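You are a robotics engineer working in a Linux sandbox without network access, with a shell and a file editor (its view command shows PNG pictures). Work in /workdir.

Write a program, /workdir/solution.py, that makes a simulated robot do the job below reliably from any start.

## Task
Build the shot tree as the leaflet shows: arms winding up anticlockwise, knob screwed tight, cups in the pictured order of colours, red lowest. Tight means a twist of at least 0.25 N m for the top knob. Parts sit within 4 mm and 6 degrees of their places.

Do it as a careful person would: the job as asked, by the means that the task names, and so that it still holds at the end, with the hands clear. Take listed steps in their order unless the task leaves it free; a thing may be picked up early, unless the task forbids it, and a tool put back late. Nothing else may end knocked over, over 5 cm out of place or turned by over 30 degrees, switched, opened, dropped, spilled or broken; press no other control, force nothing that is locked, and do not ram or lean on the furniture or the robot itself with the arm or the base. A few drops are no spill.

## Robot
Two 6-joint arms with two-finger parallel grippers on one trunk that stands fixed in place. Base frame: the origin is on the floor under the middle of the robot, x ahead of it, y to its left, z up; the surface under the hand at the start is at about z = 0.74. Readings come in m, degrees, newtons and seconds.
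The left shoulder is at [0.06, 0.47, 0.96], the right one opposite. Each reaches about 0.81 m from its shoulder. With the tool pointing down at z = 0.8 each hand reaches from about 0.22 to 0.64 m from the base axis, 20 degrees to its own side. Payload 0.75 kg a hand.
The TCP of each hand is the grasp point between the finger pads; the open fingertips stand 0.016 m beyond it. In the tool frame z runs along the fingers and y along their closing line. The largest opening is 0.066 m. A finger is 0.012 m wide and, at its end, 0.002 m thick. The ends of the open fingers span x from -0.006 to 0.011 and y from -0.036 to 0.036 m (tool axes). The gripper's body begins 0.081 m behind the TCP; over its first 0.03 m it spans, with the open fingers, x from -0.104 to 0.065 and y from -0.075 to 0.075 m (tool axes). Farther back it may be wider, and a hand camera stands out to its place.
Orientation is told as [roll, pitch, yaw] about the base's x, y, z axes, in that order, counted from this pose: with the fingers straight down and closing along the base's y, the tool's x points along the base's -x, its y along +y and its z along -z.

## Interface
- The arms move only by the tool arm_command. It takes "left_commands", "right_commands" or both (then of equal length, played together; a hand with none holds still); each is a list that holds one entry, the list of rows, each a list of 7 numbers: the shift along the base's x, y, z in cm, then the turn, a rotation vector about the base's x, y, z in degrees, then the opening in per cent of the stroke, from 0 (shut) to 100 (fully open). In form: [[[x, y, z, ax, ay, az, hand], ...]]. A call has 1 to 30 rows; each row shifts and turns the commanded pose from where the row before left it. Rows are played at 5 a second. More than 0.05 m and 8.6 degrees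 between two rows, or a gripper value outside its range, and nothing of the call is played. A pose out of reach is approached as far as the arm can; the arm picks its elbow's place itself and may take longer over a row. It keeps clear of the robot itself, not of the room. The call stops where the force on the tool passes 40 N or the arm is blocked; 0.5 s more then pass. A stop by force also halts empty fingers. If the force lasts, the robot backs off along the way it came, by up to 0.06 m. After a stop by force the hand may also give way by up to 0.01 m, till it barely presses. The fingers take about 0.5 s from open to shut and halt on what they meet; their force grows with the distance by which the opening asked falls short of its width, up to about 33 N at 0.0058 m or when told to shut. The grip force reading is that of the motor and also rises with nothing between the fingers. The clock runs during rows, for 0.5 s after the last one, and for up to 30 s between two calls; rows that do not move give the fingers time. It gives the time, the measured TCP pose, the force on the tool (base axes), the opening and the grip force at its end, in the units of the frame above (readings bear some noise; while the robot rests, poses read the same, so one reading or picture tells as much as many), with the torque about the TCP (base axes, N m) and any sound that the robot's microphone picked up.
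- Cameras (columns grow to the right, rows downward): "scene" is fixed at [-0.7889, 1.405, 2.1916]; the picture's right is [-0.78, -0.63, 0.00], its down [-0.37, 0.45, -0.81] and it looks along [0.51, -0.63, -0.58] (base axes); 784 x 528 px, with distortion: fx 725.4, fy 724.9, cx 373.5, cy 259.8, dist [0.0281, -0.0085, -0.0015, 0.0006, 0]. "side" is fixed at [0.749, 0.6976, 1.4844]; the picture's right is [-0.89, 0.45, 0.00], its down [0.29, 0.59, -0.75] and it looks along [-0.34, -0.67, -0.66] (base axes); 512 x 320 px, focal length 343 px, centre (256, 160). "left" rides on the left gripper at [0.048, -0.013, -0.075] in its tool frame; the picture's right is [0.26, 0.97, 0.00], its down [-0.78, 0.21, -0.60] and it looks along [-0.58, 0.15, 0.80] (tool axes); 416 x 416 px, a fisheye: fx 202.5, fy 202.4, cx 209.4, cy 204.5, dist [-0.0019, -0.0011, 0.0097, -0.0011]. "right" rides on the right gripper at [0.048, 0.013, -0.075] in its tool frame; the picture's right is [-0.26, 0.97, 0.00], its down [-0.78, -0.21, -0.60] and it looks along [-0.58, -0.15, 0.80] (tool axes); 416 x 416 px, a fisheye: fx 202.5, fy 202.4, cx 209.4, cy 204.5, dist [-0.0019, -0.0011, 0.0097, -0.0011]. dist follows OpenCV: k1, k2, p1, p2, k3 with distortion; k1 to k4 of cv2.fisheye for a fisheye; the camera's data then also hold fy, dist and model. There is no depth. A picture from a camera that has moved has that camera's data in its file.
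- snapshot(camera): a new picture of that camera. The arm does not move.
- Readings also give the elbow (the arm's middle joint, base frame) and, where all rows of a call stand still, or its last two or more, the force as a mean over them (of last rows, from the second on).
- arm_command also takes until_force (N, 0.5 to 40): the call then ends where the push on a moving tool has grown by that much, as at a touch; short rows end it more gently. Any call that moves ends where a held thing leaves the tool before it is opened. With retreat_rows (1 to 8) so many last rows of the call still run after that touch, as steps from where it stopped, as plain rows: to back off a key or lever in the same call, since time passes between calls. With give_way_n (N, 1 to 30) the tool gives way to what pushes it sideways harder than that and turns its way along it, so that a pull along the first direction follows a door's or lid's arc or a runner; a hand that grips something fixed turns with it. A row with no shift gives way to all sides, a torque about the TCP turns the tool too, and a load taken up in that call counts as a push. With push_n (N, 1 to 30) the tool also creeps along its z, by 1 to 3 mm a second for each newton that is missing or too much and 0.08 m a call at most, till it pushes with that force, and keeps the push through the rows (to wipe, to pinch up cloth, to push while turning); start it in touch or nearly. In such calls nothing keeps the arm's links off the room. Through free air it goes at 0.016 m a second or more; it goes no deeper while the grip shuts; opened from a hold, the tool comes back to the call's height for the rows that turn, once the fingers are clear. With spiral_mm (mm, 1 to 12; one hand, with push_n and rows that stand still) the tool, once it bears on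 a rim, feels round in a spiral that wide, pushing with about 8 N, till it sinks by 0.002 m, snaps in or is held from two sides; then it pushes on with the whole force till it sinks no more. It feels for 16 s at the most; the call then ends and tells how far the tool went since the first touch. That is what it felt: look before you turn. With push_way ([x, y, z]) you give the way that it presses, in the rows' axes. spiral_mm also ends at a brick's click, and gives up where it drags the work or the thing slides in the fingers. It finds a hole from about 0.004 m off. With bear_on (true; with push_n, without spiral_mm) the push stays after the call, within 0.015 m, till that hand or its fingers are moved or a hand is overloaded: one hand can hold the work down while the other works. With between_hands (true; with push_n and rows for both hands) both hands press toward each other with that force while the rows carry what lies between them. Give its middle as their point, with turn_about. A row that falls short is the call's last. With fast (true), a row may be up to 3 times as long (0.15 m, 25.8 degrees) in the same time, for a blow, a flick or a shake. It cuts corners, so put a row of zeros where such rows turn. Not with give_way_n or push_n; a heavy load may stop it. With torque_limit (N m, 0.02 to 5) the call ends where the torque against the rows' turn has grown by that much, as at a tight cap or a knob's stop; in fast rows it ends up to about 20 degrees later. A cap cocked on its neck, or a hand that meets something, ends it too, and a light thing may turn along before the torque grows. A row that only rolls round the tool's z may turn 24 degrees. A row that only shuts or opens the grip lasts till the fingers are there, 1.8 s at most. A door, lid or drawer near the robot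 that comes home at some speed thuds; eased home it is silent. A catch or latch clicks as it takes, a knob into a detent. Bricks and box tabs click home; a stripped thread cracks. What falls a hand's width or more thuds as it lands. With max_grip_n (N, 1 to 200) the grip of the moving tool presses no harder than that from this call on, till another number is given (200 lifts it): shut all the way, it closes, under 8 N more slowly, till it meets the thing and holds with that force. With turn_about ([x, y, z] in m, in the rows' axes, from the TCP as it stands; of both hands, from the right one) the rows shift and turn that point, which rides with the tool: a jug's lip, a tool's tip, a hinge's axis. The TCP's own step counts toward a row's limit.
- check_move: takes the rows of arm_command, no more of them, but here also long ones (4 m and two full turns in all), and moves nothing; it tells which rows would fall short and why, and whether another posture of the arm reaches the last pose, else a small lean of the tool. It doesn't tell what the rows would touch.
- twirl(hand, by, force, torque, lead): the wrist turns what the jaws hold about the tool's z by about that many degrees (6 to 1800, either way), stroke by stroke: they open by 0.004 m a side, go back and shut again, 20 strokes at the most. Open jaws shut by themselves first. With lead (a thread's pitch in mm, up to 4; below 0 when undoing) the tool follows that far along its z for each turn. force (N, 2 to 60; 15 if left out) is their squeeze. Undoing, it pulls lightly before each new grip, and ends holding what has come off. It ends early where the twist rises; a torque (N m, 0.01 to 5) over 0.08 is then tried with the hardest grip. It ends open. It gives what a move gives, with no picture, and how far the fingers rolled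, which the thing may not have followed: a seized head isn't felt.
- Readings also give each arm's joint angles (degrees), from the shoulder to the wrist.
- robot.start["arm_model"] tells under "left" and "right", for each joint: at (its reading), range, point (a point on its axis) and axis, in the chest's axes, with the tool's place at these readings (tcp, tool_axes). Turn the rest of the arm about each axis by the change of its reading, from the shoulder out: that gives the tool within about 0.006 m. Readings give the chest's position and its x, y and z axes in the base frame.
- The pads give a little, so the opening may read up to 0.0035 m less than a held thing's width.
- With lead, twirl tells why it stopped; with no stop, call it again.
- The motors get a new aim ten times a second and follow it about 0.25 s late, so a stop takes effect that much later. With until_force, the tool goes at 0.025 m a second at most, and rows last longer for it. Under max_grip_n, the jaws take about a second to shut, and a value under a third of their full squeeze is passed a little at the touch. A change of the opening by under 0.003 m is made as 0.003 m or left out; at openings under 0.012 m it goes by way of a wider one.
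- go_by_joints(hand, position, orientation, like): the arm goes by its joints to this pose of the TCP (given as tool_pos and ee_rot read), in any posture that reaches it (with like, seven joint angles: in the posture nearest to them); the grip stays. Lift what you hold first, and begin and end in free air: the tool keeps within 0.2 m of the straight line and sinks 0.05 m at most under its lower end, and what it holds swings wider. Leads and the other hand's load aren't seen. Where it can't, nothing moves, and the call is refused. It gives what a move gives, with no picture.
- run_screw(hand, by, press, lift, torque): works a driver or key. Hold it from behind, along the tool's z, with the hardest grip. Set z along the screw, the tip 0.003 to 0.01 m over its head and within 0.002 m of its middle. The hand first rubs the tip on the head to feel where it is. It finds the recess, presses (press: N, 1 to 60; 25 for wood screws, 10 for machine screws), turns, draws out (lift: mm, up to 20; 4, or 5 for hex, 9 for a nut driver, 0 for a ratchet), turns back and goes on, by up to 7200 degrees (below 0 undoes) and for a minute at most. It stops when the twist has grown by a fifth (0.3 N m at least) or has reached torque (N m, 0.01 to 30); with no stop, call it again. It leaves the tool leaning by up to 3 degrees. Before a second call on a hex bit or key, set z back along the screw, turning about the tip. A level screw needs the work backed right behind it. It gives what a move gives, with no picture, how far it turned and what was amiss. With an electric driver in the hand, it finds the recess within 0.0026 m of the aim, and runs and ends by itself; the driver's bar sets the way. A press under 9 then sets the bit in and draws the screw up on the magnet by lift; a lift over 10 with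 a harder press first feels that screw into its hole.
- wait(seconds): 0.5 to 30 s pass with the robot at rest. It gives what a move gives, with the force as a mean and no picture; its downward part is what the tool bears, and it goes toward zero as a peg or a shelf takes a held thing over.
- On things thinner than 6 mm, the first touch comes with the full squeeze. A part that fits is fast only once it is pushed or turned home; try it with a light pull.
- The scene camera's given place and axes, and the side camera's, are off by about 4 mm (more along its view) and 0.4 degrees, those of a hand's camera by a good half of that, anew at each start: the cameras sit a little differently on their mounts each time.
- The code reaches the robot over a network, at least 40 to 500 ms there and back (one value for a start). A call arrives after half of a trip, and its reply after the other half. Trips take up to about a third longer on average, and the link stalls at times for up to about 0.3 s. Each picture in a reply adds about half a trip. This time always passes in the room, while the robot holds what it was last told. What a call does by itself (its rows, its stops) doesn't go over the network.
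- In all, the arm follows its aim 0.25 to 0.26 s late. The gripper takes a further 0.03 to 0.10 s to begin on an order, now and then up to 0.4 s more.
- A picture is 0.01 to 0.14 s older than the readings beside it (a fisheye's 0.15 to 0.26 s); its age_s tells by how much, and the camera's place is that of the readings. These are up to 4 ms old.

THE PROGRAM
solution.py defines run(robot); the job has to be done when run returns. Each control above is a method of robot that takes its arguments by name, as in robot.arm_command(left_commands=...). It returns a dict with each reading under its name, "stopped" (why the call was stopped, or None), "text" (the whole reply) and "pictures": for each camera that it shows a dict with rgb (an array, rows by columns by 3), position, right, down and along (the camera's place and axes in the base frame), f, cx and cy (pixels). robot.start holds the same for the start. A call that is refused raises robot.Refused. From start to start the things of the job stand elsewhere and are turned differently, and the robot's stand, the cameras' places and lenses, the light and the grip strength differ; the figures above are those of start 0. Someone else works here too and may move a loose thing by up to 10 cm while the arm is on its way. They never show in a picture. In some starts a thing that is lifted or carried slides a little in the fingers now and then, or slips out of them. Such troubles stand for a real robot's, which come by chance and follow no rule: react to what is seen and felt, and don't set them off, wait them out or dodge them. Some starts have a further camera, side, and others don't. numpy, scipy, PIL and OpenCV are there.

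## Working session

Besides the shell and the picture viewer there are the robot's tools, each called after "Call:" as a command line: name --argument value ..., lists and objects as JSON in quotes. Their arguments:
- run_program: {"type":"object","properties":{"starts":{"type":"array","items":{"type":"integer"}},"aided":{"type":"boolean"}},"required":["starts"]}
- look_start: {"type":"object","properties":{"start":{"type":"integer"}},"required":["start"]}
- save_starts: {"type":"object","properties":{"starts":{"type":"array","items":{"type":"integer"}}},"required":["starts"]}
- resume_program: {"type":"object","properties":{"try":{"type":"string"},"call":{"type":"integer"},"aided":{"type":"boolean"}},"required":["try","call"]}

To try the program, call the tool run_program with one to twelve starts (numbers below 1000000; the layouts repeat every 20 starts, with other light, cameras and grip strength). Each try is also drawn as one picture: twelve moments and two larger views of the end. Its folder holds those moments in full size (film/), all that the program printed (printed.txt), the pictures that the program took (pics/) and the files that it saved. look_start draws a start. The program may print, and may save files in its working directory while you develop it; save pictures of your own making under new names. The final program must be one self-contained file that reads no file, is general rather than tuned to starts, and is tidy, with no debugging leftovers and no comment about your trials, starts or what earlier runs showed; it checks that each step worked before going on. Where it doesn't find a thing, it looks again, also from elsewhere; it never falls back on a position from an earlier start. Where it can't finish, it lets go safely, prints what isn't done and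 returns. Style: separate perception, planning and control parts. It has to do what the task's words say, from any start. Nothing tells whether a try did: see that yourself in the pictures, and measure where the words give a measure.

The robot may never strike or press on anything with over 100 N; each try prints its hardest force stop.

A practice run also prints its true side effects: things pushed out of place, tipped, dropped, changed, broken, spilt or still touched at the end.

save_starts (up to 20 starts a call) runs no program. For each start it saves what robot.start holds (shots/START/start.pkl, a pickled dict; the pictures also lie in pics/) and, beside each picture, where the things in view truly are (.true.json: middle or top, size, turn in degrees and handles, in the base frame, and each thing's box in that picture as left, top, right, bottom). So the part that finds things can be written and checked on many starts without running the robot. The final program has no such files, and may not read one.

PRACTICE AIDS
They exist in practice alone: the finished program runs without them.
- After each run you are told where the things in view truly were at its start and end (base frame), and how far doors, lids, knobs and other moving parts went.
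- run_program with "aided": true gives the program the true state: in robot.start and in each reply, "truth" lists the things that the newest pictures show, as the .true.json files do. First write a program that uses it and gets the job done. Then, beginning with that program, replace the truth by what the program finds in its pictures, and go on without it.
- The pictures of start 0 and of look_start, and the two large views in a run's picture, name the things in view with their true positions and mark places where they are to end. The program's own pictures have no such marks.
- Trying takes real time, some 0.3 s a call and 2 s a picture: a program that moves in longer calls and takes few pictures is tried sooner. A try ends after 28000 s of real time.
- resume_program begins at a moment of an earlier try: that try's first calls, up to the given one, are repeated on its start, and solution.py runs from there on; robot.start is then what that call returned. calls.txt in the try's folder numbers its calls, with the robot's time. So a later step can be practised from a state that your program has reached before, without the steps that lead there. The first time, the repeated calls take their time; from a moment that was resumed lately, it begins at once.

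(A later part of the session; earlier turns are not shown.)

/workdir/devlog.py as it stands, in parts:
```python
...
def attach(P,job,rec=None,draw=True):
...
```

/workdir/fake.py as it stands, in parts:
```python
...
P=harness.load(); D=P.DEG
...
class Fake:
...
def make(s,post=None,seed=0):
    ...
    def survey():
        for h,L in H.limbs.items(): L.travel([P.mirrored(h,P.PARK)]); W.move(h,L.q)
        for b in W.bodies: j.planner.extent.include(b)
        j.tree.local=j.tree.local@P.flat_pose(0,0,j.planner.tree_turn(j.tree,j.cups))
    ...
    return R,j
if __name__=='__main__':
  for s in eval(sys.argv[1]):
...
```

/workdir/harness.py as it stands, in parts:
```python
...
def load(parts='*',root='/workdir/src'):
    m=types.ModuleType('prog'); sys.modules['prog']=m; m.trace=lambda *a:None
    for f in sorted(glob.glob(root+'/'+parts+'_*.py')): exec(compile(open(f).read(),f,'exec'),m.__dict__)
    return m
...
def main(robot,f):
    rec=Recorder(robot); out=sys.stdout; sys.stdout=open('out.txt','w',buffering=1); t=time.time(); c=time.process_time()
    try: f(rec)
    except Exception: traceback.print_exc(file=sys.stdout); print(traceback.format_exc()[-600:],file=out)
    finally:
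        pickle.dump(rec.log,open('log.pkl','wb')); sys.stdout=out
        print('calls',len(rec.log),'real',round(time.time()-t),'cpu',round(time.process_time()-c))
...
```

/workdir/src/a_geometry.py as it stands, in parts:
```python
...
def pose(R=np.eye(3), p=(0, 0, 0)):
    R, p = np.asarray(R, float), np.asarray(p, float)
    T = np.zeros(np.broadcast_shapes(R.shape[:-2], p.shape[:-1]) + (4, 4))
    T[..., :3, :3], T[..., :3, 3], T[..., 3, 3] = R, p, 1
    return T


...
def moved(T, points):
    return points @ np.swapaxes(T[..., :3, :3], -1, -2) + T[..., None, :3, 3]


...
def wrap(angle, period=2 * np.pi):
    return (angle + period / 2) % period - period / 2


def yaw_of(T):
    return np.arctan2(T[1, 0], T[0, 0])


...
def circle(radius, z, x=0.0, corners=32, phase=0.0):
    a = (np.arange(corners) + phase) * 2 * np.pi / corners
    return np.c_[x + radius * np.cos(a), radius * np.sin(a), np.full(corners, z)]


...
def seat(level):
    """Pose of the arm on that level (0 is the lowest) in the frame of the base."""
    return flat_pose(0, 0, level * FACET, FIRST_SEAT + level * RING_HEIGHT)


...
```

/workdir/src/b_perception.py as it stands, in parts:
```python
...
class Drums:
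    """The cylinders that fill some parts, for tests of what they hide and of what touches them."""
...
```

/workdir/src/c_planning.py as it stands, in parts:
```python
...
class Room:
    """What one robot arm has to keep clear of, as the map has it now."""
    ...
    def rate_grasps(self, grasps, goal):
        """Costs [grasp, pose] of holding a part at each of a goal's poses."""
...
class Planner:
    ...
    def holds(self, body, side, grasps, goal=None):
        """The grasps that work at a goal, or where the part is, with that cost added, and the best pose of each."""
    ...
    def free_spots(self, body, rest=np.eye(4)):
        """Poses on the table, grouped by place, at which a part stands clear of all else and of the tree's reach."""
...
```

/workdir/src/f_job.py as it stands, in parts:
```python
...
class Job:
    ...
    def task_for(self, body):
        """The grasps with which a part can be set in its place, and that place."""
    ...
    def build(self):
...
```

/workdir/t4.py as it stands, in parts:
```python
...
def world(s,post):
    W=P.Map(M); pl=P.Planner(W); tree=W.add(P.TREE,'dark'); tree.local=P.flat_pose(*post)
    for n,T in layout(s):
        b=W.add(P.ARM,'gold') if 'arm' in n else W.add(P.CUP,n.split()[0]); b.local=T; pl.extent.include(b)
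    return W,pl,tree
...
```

```bash
cd /workdir; (timeout 550 python fake.py "range(0,10)" > f0.txt 2>&1 &) ; timeout 550 python fake.py "range(10,20)" > f1.txt 2>&1; sleep 20; cat f0.txt f1.txt | cut -c1-420
```

```text
0 [ 0.39 -0.05] 90 calls 311 cpu 8 armR0.5 armR0.5 armL0.5 armR0.5 armL0.7 armR1.0 armL2.3 armL0.6 knoL0.3 arc100 knoR0.0 redR0.0 oraL0.0 yelR0.0 greL0.0 teaR0.0 bluL0.0 > bluR0.4 purR0.0 pinL0.0
1 [ 0.49 -0.03] 90 calls 82 cpu 2 armR0.5 armR0.5 armR0.5 armR0.5 armR0.5 armL0.0 > armR0.5 
  !!no way to take the arm to its place!! 
  !!no way to take the arm to its place!! 
  !!no way to take the arm to its place!! 
  !!no way to take the arm to its place!! 
  !!no way to take the arm to its place!! FAILED
2 [0.4 0. ] 135 calls 84 cpu 2 armR0.5 armL0.5 armR0.5 armL0.6 armL1.0 armL0.5 armL0.5 
  !!no way to take the arm to its place!! 
  !!no way to take the arm to its place!! 
  !!no way to take the arm to its place!! 
  !!no way to take the arm to its place!! 
  !!no way to take the arm to its place!! FAILED
3 [0.42 0.01] 135 calls 315 cpu 6 armL0.5 armR0.5 armR0.5 armR0.5 armL0.5 armL1.1 armL1.2 > armL0.5 armR0.2 > armR0.6 knoR0.1 arc100 knoL0.1 redR0.0 oraL0.0 yelR0.0 greL0.4 teaR0.0 bluL0.3 purR2.5 pinL0.0
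4 [ 0.53 -0.12] 135 calls 359 cpu 7 armR0.5 armR0.7 armR0.5 armR0.5 armL0.0 > armR0.5 armR1.7 armL0.0 > armR0.5 armL0.0 > armR0.6 knoL0.0 > knoR0.1 arc100 knoR0.2 redR0.0 oraL0.4 yelR0.0 greL0.0 > greR0.0 teaR0.0 bluL0.7 > bluR1.0 purR1.7 pinL0.4
5 [ 0.46 -0.07] 90 calls 339 cpu 12 armR0.5 armR0.5 armR0.5 armR0.5 armL0.8 armR1.4 > armR0.5 armL1.1 > armL0.9 armL0.0 > armL1.2 knoL1.9 arc100 knoR0.0 redR0.0 oraL0.0 yelR0.0 greL0.4 teaR0.0 bluL0.0 > bluR0.0 purR0.0 pinL0.4
6 [ 0.46 -0.05] 180 calls 317 cpu 7 armR0.5 armR0.5 armR0.6 armL0.7 armR1.0 armL0.8 armL0.8 armR1.4 > armR0.6 knoR0.1 arc100 knoR0.2 redR0.0 oraL0.4 yelR0.0 greL0.0 > greR0.0 teaR0.4 bluL0.0 purR0.4 pinL0.0
7 [ 0.44 -0.11] 135 calls 334 cpu 9 armR0.5 armR0.5 armR0.5 armR0.5 armR0.5 armL0.8 armL0.7 > armR0.5 armL2.3 knoL0.0 > knoR0.0 arc100 knoR0.0 redR0.0 oraL0.0 yelR0.0 greL0.0 > greR0.0 teaR0.0 bluL0.1 > bluR0.0 purR0.0 pinL0.0
8 [ 0.38 -0.01] 180 calls 118 cpu 4 armR0.0 > pinL0.0 > armR0.5 armR0.5 armL0.9 armL0.5 armR0.6 armL0.5 armL0.0 > armL0.5 
  !!no way to take the arm to its place!! 
  !!no way to take the arm to its place!! 
  !!no way to take the arm to its place!! 
  !!no way to take the arm to its place!! 
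  !!no way to take the arm to its place!! FAILED
9 [ 0.42 -0.05] 180 calls 69 cpu 2 armR0.6 armL0.5 armL0.5 armR1.6 armR0.3 > armR0.5 
  !!no way to take the arm to its place!! 
  !!no way to take the arm to its place!! 
  !!no way to take the arm to its place!! 
  !!no way to take the arm to its place!! 
  !!no way to take the arm to its place!! FAILED
10 [0.46 0.01] 45 calls 91 cpu 2 armR0.5 armL0.5 armL0.5 armL0.5 armR0.7 armR0.8 armL3.7 > armL0.5 
  !!no way to take the arm to its place!! 
  !!no way to take the arm to its place!! 
  !!no way to take the arm to its place!! 
  !!no way to take the arm to its place!! 
  !!no way to take the arm to its place!! FAILED
11 [ 0.54 -0.11] 135 calls 70 cpu 2 armR0.5 armR0.5 armR0.5 armR0.6 armR0.8 armR0.5 
  !!no way to take the arm to its place!! 
  !!no way to take the arm to its place!! 
  !!no way to take the arm to its place!! 
  !!no way to take the arm to its place!! 
  !!no way to take the arm to its place!! FAILED
12 [ 0.39 -0.12] 135 calls 331 cpu 9 armR0.5 armR1.1 armR0.5 armR0.6 armR0.8 armL0.9 armL0.0 > armR0.8 armL0.0 > armR0.6 knoL1.9 arc100 knoR0.0 redR0.0 oraL0.0 yelR0.0 greL0.0 > greR0.0 teaR0.0 bluL3.5 purR0.0 pinL0.0
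13 [0.48 0.01] 90 calls 70 cpu 2 armL0.5 armL0.5 armR0.7 armR0.6 armR0.6 armL1.5 
  !!no way to take the arm to its place!! 
  !!no way to take the arm to its place!! 
  !!no way to take the arm to its place!! 
  !!no way to take the arm to its place!! 
  !!no way to take the arm to its place!! FAILED
14 [0.45 0.01] 45 calls 316 cpu 6 armL0.5 armL0.5 armR0.6 armL0.5 armR0.5 armL1.0 armL2.7 armL0.4 > armL0.6 knoR0.3 arc100 knoL0.4 redR0.0 > redL0.0 oraL0.0 yelR0.0 greL0.0 teaR0.0 bluL1.1 purR0.4 pinL0.4
15 [ 0.5  -0.02] -90 calls 306 cpu 7 armR0.5 armL0.8 armR0.5 armR0.5 armL0.8 armL0.8 armR0.5 armL0.4 > armR0.7 knoL1.1 arc100 knoR1.3 redR0.0 oraL0.0 > oraR0.0 yelR1.0 greL0.0 teaR1.1 bluL0.0 purR0.0 
  !!no way to take the pink cup to its place!! 
  !!no way to take the pink cup to its place!! 
  !!no way to take the pink cup to its place!! 
  !!no way to take the pink cup to its place!! 
  !!no way to take the pink cup to its place!! FAILED
16 [ 0.44 -0.1 ] 135 calls 326 cpu 7 armR0.5 armR0.5 armR0.5 armR0.5 armR0.5 armR1.4 armL1.4 armL0.0 > armR0.6 knoR0.0 arc100 knoR0.0 redR0.0 oraL0.0 yelR0.0 greL0.0 > greR0.0 teaR0.0 bluL1.0 > bluR0.0 purR0.1 pinL0.0
17 [ 0.49 -0.07] 90 calls 366 cpu 9 armR0.5 armR0.7 armR0.9 armR0.6 > armR0.5 armL1.1 > armR0.5 armL1.4 armL0.0 > armR0.5 armL0.4 > 
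  !!no free way for the left arm!! > armL0.0 > armR0.6 knoL0.0 > knoR0.1 arc100 knoR0.2 redR0.6 oraL0.0 yelR0.0 greL0.4 teaR0.0 bluR2.1 purR0.6 pinL0.4
18 [ 0.52 -0.07] 135 calls 355 cpu 8 armR0.5 armR0.5 armR0.5 armR0.5 armR0.5 armL0.4 > armR0.5 armR2.6 armL0.0 > armR0.8 knoL0.0 > knoR0.1 arc100 knoR0.4 redR0.0 oraL0.0 yelR0.0 greL0.0 > greR0.0 teaR0.0 bluL0.0 > bluR1.0 purR2.3 pinL0.0
19 [ 0.43 -0.02] 180 calls 312 cpu 9 armR0.5 armL0.5 armR0.5 armR0.5 armL1.8 armL0.5 armL1.7 armR0.7 > armR0.6 knoR0.1 arc100 knoR0.2 redR0.0 oraL0.4 yelR0.0 greL0.0 > greR0.0 teaR0.2 bluL2.1 purR0.6 pinL0.0
```

View /workdir/start0/pics/000_scene.png

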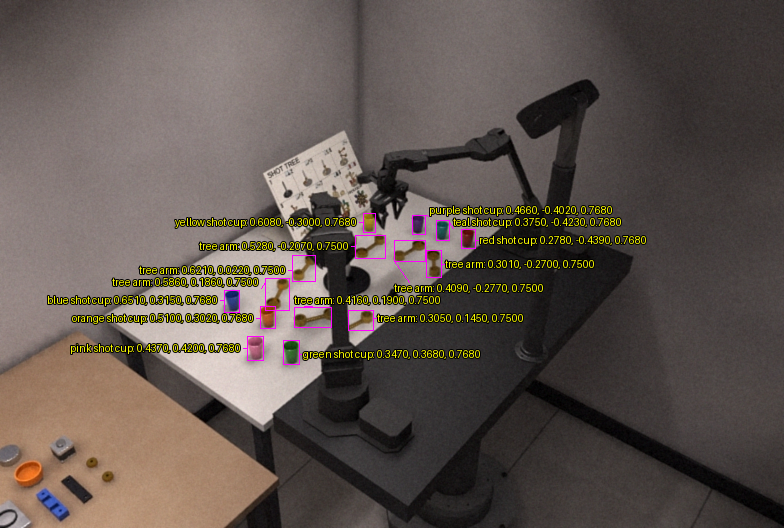

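```bash
cd /workdir; cat > f2.py <<'EOF'
from fake import *
np.set_printoptions(precision=3,suppress=True,linewidth=150)
for s in eval(sys.argv[1]):
    R,j=make(s); P.trace=lambda *a:None
    try: j.build()
    except P.Trouble as e: pass
    pl=j.planner
    print(s,'post',j.tree.local[:2,3],'level',len(j.stack),'dir',P.wrap(P.yaw_of(j.tree.local)+len(j.stack)*P.FACET)/D)
    for a in j.arms:
        if a in j.stack: continue
        g,goal=j.task_for(a)
        print('   arm ring',a.local[:2,3],'yaw %.0f'%(P.yaw_of(a.local)/D),'dish',(a.local@P.IN_DISH)[:2,3],'pick',{h:len(pl.holds(a,h,P.GRASPS['arm'])[0]) for h in P.SIDES},'goal',{h:len(pl.holds(a,h,g,goal)[0]) for h in P.SIDES},'spots',len(list(pl.free_spots(a))))
EOF
python f2.py "[1,2,8,9,10,11,13]"
```

```text
1 post [ 0.488 -0.034] level 6 dir 0.0
   arm ring [0.454 0.319] yaw 107 dish [0.425 0.412] pick {'right': 0, 'left': 142} goal {'right': 6, 'left': 1} spots 148
   arm ring [0.628 0.005] yaw -84 dish [ 0.638 -0.092] pick {'right': 0, 'left': 0} goal {'right': 6, 'left': 1} spots 131
2 post [0.395 0.003] level 7 dir 90.0
   arm ring [0.689 0.053] yaw -164 dish [0.594 0.026] pick {'right': 0, 'left': 0} goal {'right': 20, 'left': 21} spots 131
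8 post [ 0.384 -0.014] level 7 dir 134.99999999999994
   arm ring [ 0.629 -0.23 ] yaw 78 dish [ 0.65  -0.135] pick {'right': 0, 'left': 0} goal {'right': 27, 'left': 26} spots 122
9 post [ 0.419 -0.047] level 5 dir 45.00000000000005
   arm ring [ 0.359 -0.18 ] yaw -93 dish [ 0.354 -0.277] pick {'right': 80, 'left': 0} goal {'right': 20, 'left': 8} spots 142
   arm ring [0.676 0.159] yaw -106 dish [0.649 0.064] pick {'right': 0, 'left': 0} goal {'right': 20, 'left': 8} spots 129
   arm ring [ 0.663 -0.026] yaw -169 dish [ 0.566 -0.045] pick {'right': 0, 'left': 0} goal {'right': 20, 'left': 8} spots 137
10 post [0.457 0.013] level 7 dir 0.0
   arm ring [ 0.61  -0.058] yaw 63 dish [0.654 0.029] pick {'right': 0, 'left': 0} goal {'right': 7, 'left': 7} spots 141
11 post [ 0.535 -0.109] level 6 dir 45.00000000000005
   arm ring [ 0.661 -0.036] yaw -79 dish [ 0.68  -0.133] pick {'right': 0, 'left': 0} goal {'right': 22, 'left': 0} spots 106
   arm ring [0.609 0.262] yaw -27 dish [0.696 0.218] pick {'right': 0, 'left': 34} goal {'right': 22, 'left': 0} spots 109
13 post [0.483 0.009] level 6 dir 0.0
   arm ring [0.285 0.268] yaw 23 dish [0.375 0.306] pick {'right': 0, 'left': 111} goal {'right': 3, 'left': 4} spots 125
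   arm ring [ 0.615 -0.07 ] yaw 50 dish [0.678 0.005] pick {'right': 0, 'left': 0} goal {'right': 3, 'left': 4} spots 111
```

```bash
cd /workdir; cat > f3.py <<'EOF'
from fake import *
np.set_printoptions(precision=3,suppress=True,linewidth=150)
ga=P.grasps_at
sets={'old':P.GRASPS['arm'],
 'ring':ga((0,0,0.011),0.036,P.RING_FLATS,range(5,66,5),20,0,0.3),
 'ring90':ga((0,0,0.016),0.036,(90,-90),range(5,66,5),20,0,0.3),
 'dish':ga((P.ARM_LENGTH,0,0.0095),0.046,[a+b for a in (0,180) for b in range(-60,61,15)],range(5,66,5),20,0.7,1)}
for s in range(20):
    R,j=make(s); P.trace=lambda *a:None; j.survey(); pl=j.planner; W=j.world
    for b in W.bodies[1:]:
        name=b.shape.name
        def cost(g,full):
            dr=P.Drums([(x.shape,W.pose(x)) for x in W.bodies if x is not b]+[(P.ARM,j.tree.local@P.seat(k)) for k in range(8*full)])
            return min((P.Room(pl,h,dr).rate_grasps(g,P.Goal(b.local[None]))[:,0]+g['cost']).min() for h in P.SIDES)
        c=cost(P.GRASPS[name],1)
        if c>4:
            print(s,'post',j.tree.local[:2,3],b.name,b.local[:2,3],'yaw %.0f'%(P.yaw_of(b.local)/D),' '.join('%s %.1f/%.1f'%(k,cost(g,0),cost(g,1)) for k,g in (sets.items() if name=='arm' else [('',P.GRASPS[name])])))
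EOF
python f3.py
```

```text
1 post [ 0.488 -0.034] arm [0.628 0.005] yaw -84 old 2.3/inf ring inf/inf ring90 inf/inf dish 1.8/inf
2 post [0.395 0.003] arm [0.689 0.053] yaw -164 old 2.3/inf ring inf/inf ring90 inf/inf dish 2.0/inf
5 post [ 0.46  -0.075] arm [ 0.616 -0.054] yaw 82 old 1.4/inf ring 1.2/inf ring90 inf/inf dish inf/inf
7 post [ 0.44  -0.106] arm [ 0.625 -0.109] yaw 4 old 0.4/inf ring 0.4/inf ring90 inf/inf dish inf/inf
8 post [ 0.384 -0.014] arm [ 0.629 -0.23 ] yaw 78 old inf/inf ring inf/inf ring90 0.8/0.8 dish 1.3/1.3
9 post [ 0.419 -0.047] arm [0.676 0.159] yaw -106 old inf/inf ring inf/inf ring90 inf/inf dish inf/inf
9 post [ 0.419 -0.047] arm [ 0.663 -0.026] yaw -169 old 1.1/inf ring inf/inf ring90 inf/inf dish 0.9/inf
10 post [0.457 0.013] arm [0.676 0.111] yaw 177 old 0.7/5.7 ring 3.3/3.3 ring90 inf/inf dish 0.7/inf
10 post [0.457 0.013] arm [ 0.61  -0.058] yaw 63 old 3.9/inf ring 3.9/inf ring90 inf/inf dish inf/inf
11 post [ 0.535 -0.109] arm [ 0.661 -0.036] yaw -79 old inf/inf ring inf/inf ring90 inf/inf dish 2.9/inf
13 post [0.483 0.009] arm [ 0.615 -0.07 ] yaw 50 old 0.9/inf ring 0.9/inf ring90 inf/inf dish inf/inf
15 post [ 0.498 -0.025] pink cup [0.626 0.062] yaw 59  0.5/inf
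16 post [ 0.444 -0.096] arm [ 0.618 -0.156] yaw 23 old 0.3/4.2 ring 0.3/4.2 ring90 inf/inf dish inf/inf
```

```bash
cd /workdir; cat > f4.py <<'EOF'
from fake import *
import cv2
np.set_printoptions(precision=3,suppress=True,linewidth=150)
def draw(j,title):
    im=np.full((330,560,3),255,np.uint8); W=j.world
    px=lambda p:(int(280-p[1]*520),int(330-(p[0]-0.15)*520))
    for b in W.bodies:
        for x,bo,t,r,_ in b.shape.drums:
            p=P.moved(W.pose(b),np.array([[x,0,0]]))[0]
            cv2.circle(im,px(p),int(r*520),{'arm':(0,140,180),'cup':(200,0,0)}.get(b.shape.name,(0,0,0)),1 if (x>0.09 or b.shape is not P.ARM) else -1,cv2.LINE_AA)
    cv2.circle(im,px(j.tree.local[:2,3]),int(P.CROWN*520),(0,0,255),1)
    for h in P.SIDES: cv2.circle(im,px(P.SHOULDER[h]),int(0.75*520),(0,200,0),1)
    cv2.putText(im,title,(5,20),0,0.6,(0,0,0)); return im
if __name__=='__main__':
    ims=[]
    for s in eval(sys.argv[1]):
        R,j=make(s); ims.append(draw(j,str(s)))
    cv2.imwrite('v/a.png',np.vstack([np.hstack(ims[k:k+2]) for k in range(0,len(ims),2)]))
EOF
python f4.py "[1,2,9,10,11,13]"
```

```text
(no output)
```

View /workdir/v/a.png

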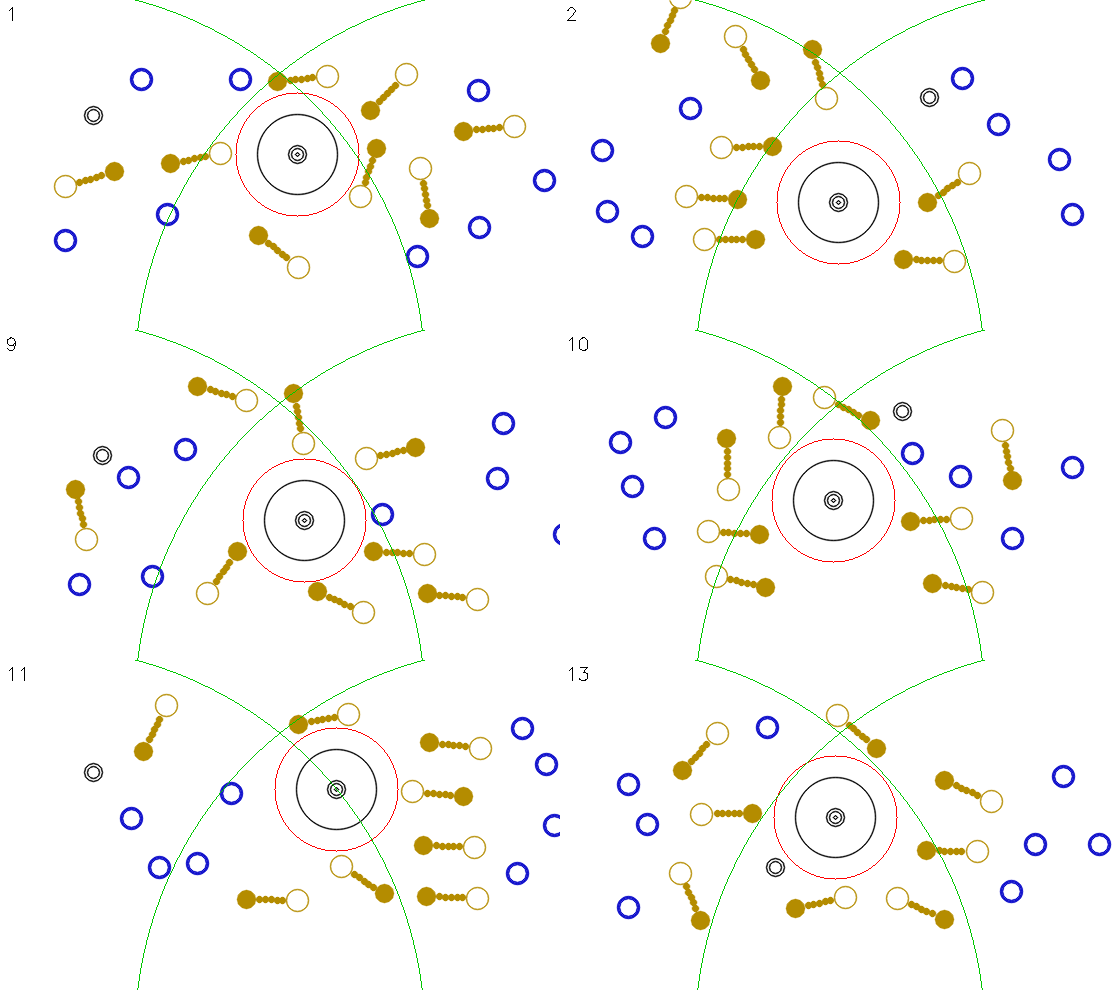

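```bash
cd /workdir; cat dev_main.py harness.py devlog.py; cat r1.py replay.py; ls runs | tail -5; du -sh runs
```

```text
import os; os.environ['OMP_NUM_THREADS']=os.environ['OPENBLAS_NUM_THREADS']='1'
import sys; sys.path.insert(0,'/workdir')
import harness, devlog, cv2
cv2.setNumThreads(1)
P=harness.load()
def job(robot):
    j=P.Job(robot); devlog.attach(P,j,robot); j.build()
def run(robot): harness.main(robot,job)
import pickle,sys,glob,time,traceback,types,cv2,numpy as np
np.set_printoptions(precision=2,suppress=True,linewidth=200)
def load(parts='*',root='/workdir/src'):
    m=types.ModuleType('prog'); sys.modules['prog']=m; m.trace=lambda *a:None
    for f in sorted(glob.glob(root+'/'+parts+'_*.py')): exec(compile(open(f).read(),f,'exec'),m.__dict__)
    return m
def slim(r):
    r=dict(r); r.pop('arm_model',None)
    r['pictures']={c:dict(p,rgb=cv2.imencode('.png',p['rgb'])[1]) for c,p in (r.get('pictures') or {}).items()}
    return r
def fat(r):
    r=dict(r); r['pictures']={c:dict(p,rgb=cv2.imdecode(p['rgb'],1)) for c,p in r['pictures'].items()}
    return r
class Recorder:
    def __init__(s,robot):
        s.robot=robot; s.start=robot.start; s.Refused=robot.Refused; s.log=[('start',{},slim(robot.start))]
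    def __getattr__(s,name):
        def call(**k):
            r=getattr(s.robot,name)(**k); s.log.append((name,k,slim(r))); return r
        return call
def main(robot,f):
    rec=Recorder(robot); out=sys.stdout; sys.stdout=open('out.txt','w',buffering=1); t=time.time(); c=time.process_time()
    try: f(rec)
    except Exception: traceback.print_exc(file=sys.stdout); print(traceback.format_exc()[-600:],file=out)
    finally:
        pickle.dump(rec.log,open('log.pkl','wb')); sys.stdout=out
        print('calls',len(rec.log),'real',round(time.time()-t),'cpu',round(time.process_time()-c))
def log(run,start=None):
    return pickle.load(open(glob.glob('/workdir/runs/%03d_start%s'%(run,'*' if start is None else start))[0]+'/log.pkl','rb'))
import numpy as np,pickle,cv2,os
def attach(P,job,rec=None,draw=True):
    D=P.DEG; fits=[]; W=job.world; os.makedirs('ov',exist_ok=True)
    def n(): return len(rec.log)-1 if rec else 0
    def trace(kind,*a):
        if kind=='fit':
            v,b,e,share,f=a; T=P.invert(v.camera)@W.pose(b)@P.from_twist(f.twist); fits.append((b,share,f,v.project(P.moved(T,e.points)),v))
        elif kind=='look':
            v=a[0]; F=[f for f in fits if f[4] is v]; fits.clear()
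            print('   look c%d'%n(),' '.join('%s%s:%.2f/%.2f/%d'%(b.name[:3],'*' if b.holder in P.SIDES else '',s,f.quality,f.surprise) for b,s,f,_,_ in F if b.holder in P.SIDES or b.shape is P.TREE or f.quality<0.6 or f.surprise>15),'n',len(F),*['LOST '+b.name for b in W.bodies if b.lost])
            if draw:
                im=cv2.resize(np.clip(v.tone[:,:,::-1]*185,0,255).astype(np.uint8),None,fx=2,fy=2,interpolation=cv2.INTER_CUBIC)
                for b,s,f,px,_ in F:
                    for p in px: cv2.circle(im,(int(round(p[0]*2+.5)),int(round(p[1]*2+.5))),1,(0,255,0) if b.seen else (0,0,255),-1)
                cv2.imwrite('ov/%04d.jpg'%n(),im,[1,88])
        elif kind=='travel': print('   travel c%d'%n(),a[0][0],a[1]/D)
        elif kind=='path':
            T=W.tool(a[0]); L=job.hands.limbs[a[0]]; print('   path c%d'%n(),a[0][0],'at',T[:3,3]*1000,'err',(T[:3,3]-a[1][:3,3])*1000,P.to_twist(P.pose(T[:3,:3]@a[1][:3,:3].T))[3:]/D,'F',L.force,'T',L.torque,'w %.1f'%(L.width*1000))
        elif kind=='align': print('   align',a[0]/[1e-3,1e-3,D])
        elif kind=='found': a[1]<0.45 and print('weak',a[0],a[1])
        elif kind=='yaw': print('yaw',((a[0]-a[0].min())[::2]*1000).round().astype(int))
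        elif kind=='step':
            o=[]
            for x in a:
                if getattr(x,'dtype',None)==P.Grasp: T=x['tool']; x='tilt %d %s az %d%s cost %.1f'%(round(np.arccos(-T[2,2])/D),'top' if T[2,0]>0 else 'below',round(np.arctan2(T[1,2],T[0,2])/D),' dish' if T[0,3]>0.05 else '',x['cost'])
                o.append(round(float(x),4) if isinstance(x,float) else x)
            print('c%d'%n(),*o)
        else: print('  ',kind,*a)
    P.trace=trace
import replay,harness,sys,numpy as np,devlog
P=harness.load(); D=P.DEG
R=replay.Replay(int(sys.argv[1]),sys.argv[2]); j=P.Job(R); devlog.attach(P,j,R,False)
try: j.build()
except replay.End as e: print(e)
import os; os.environ['OMP_NUM_THREADS']=os.environ['OPENBLAS_NUM_THREADS']='1'
import harness, numpy as np
class End(Exception): pass
class Replay:
    class Refused(Exception): pass
    def __init__(s,run,start,upto=10**9):
        s.L=harness.log(run,start); s.start=harness.fat(s.L[0][2]); s.log=[s.L[0]]; s.upto=upto
    def __getattr__(s,name):
        def call(**k):
            i=len(s.log)
            if i>=len(s.L) or i>s.upto: raise End('end of log')
            if s.L[i][0]!=name: raise End('diverged at %d: %s vs %s'%(i,name,s.L[i][0]))
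            s.log.append(s.L[i]); return harness.fat(s.L[i][2])
        return call
023_start3
023_start5
024_start0
024_start3
025_start3
665M	runs
```

```bash
cd /workdir; cat > solution.py <<'EOF'
import os; os.environ['OMP_NUM_THREADS']=os.environ['OPENBLAS_NUM_THREADS']='1'
import sys; sys.path.insert(0,'/workdir')
import harness, devlog, cv2, pickle
cv2.setNumThreads(1)
P=harness.load()
def job(robot):
    j=P.Job(robot); devlog.attach(P,j,robot); j.survey()
    pickle.dump([(b.shape.name,b.colour,b.local) for b in j.world.bodies],open('map.pkl','wb'))
def run(robot): harness.main(robot,job)
EOF
```

```text
(no output)
```

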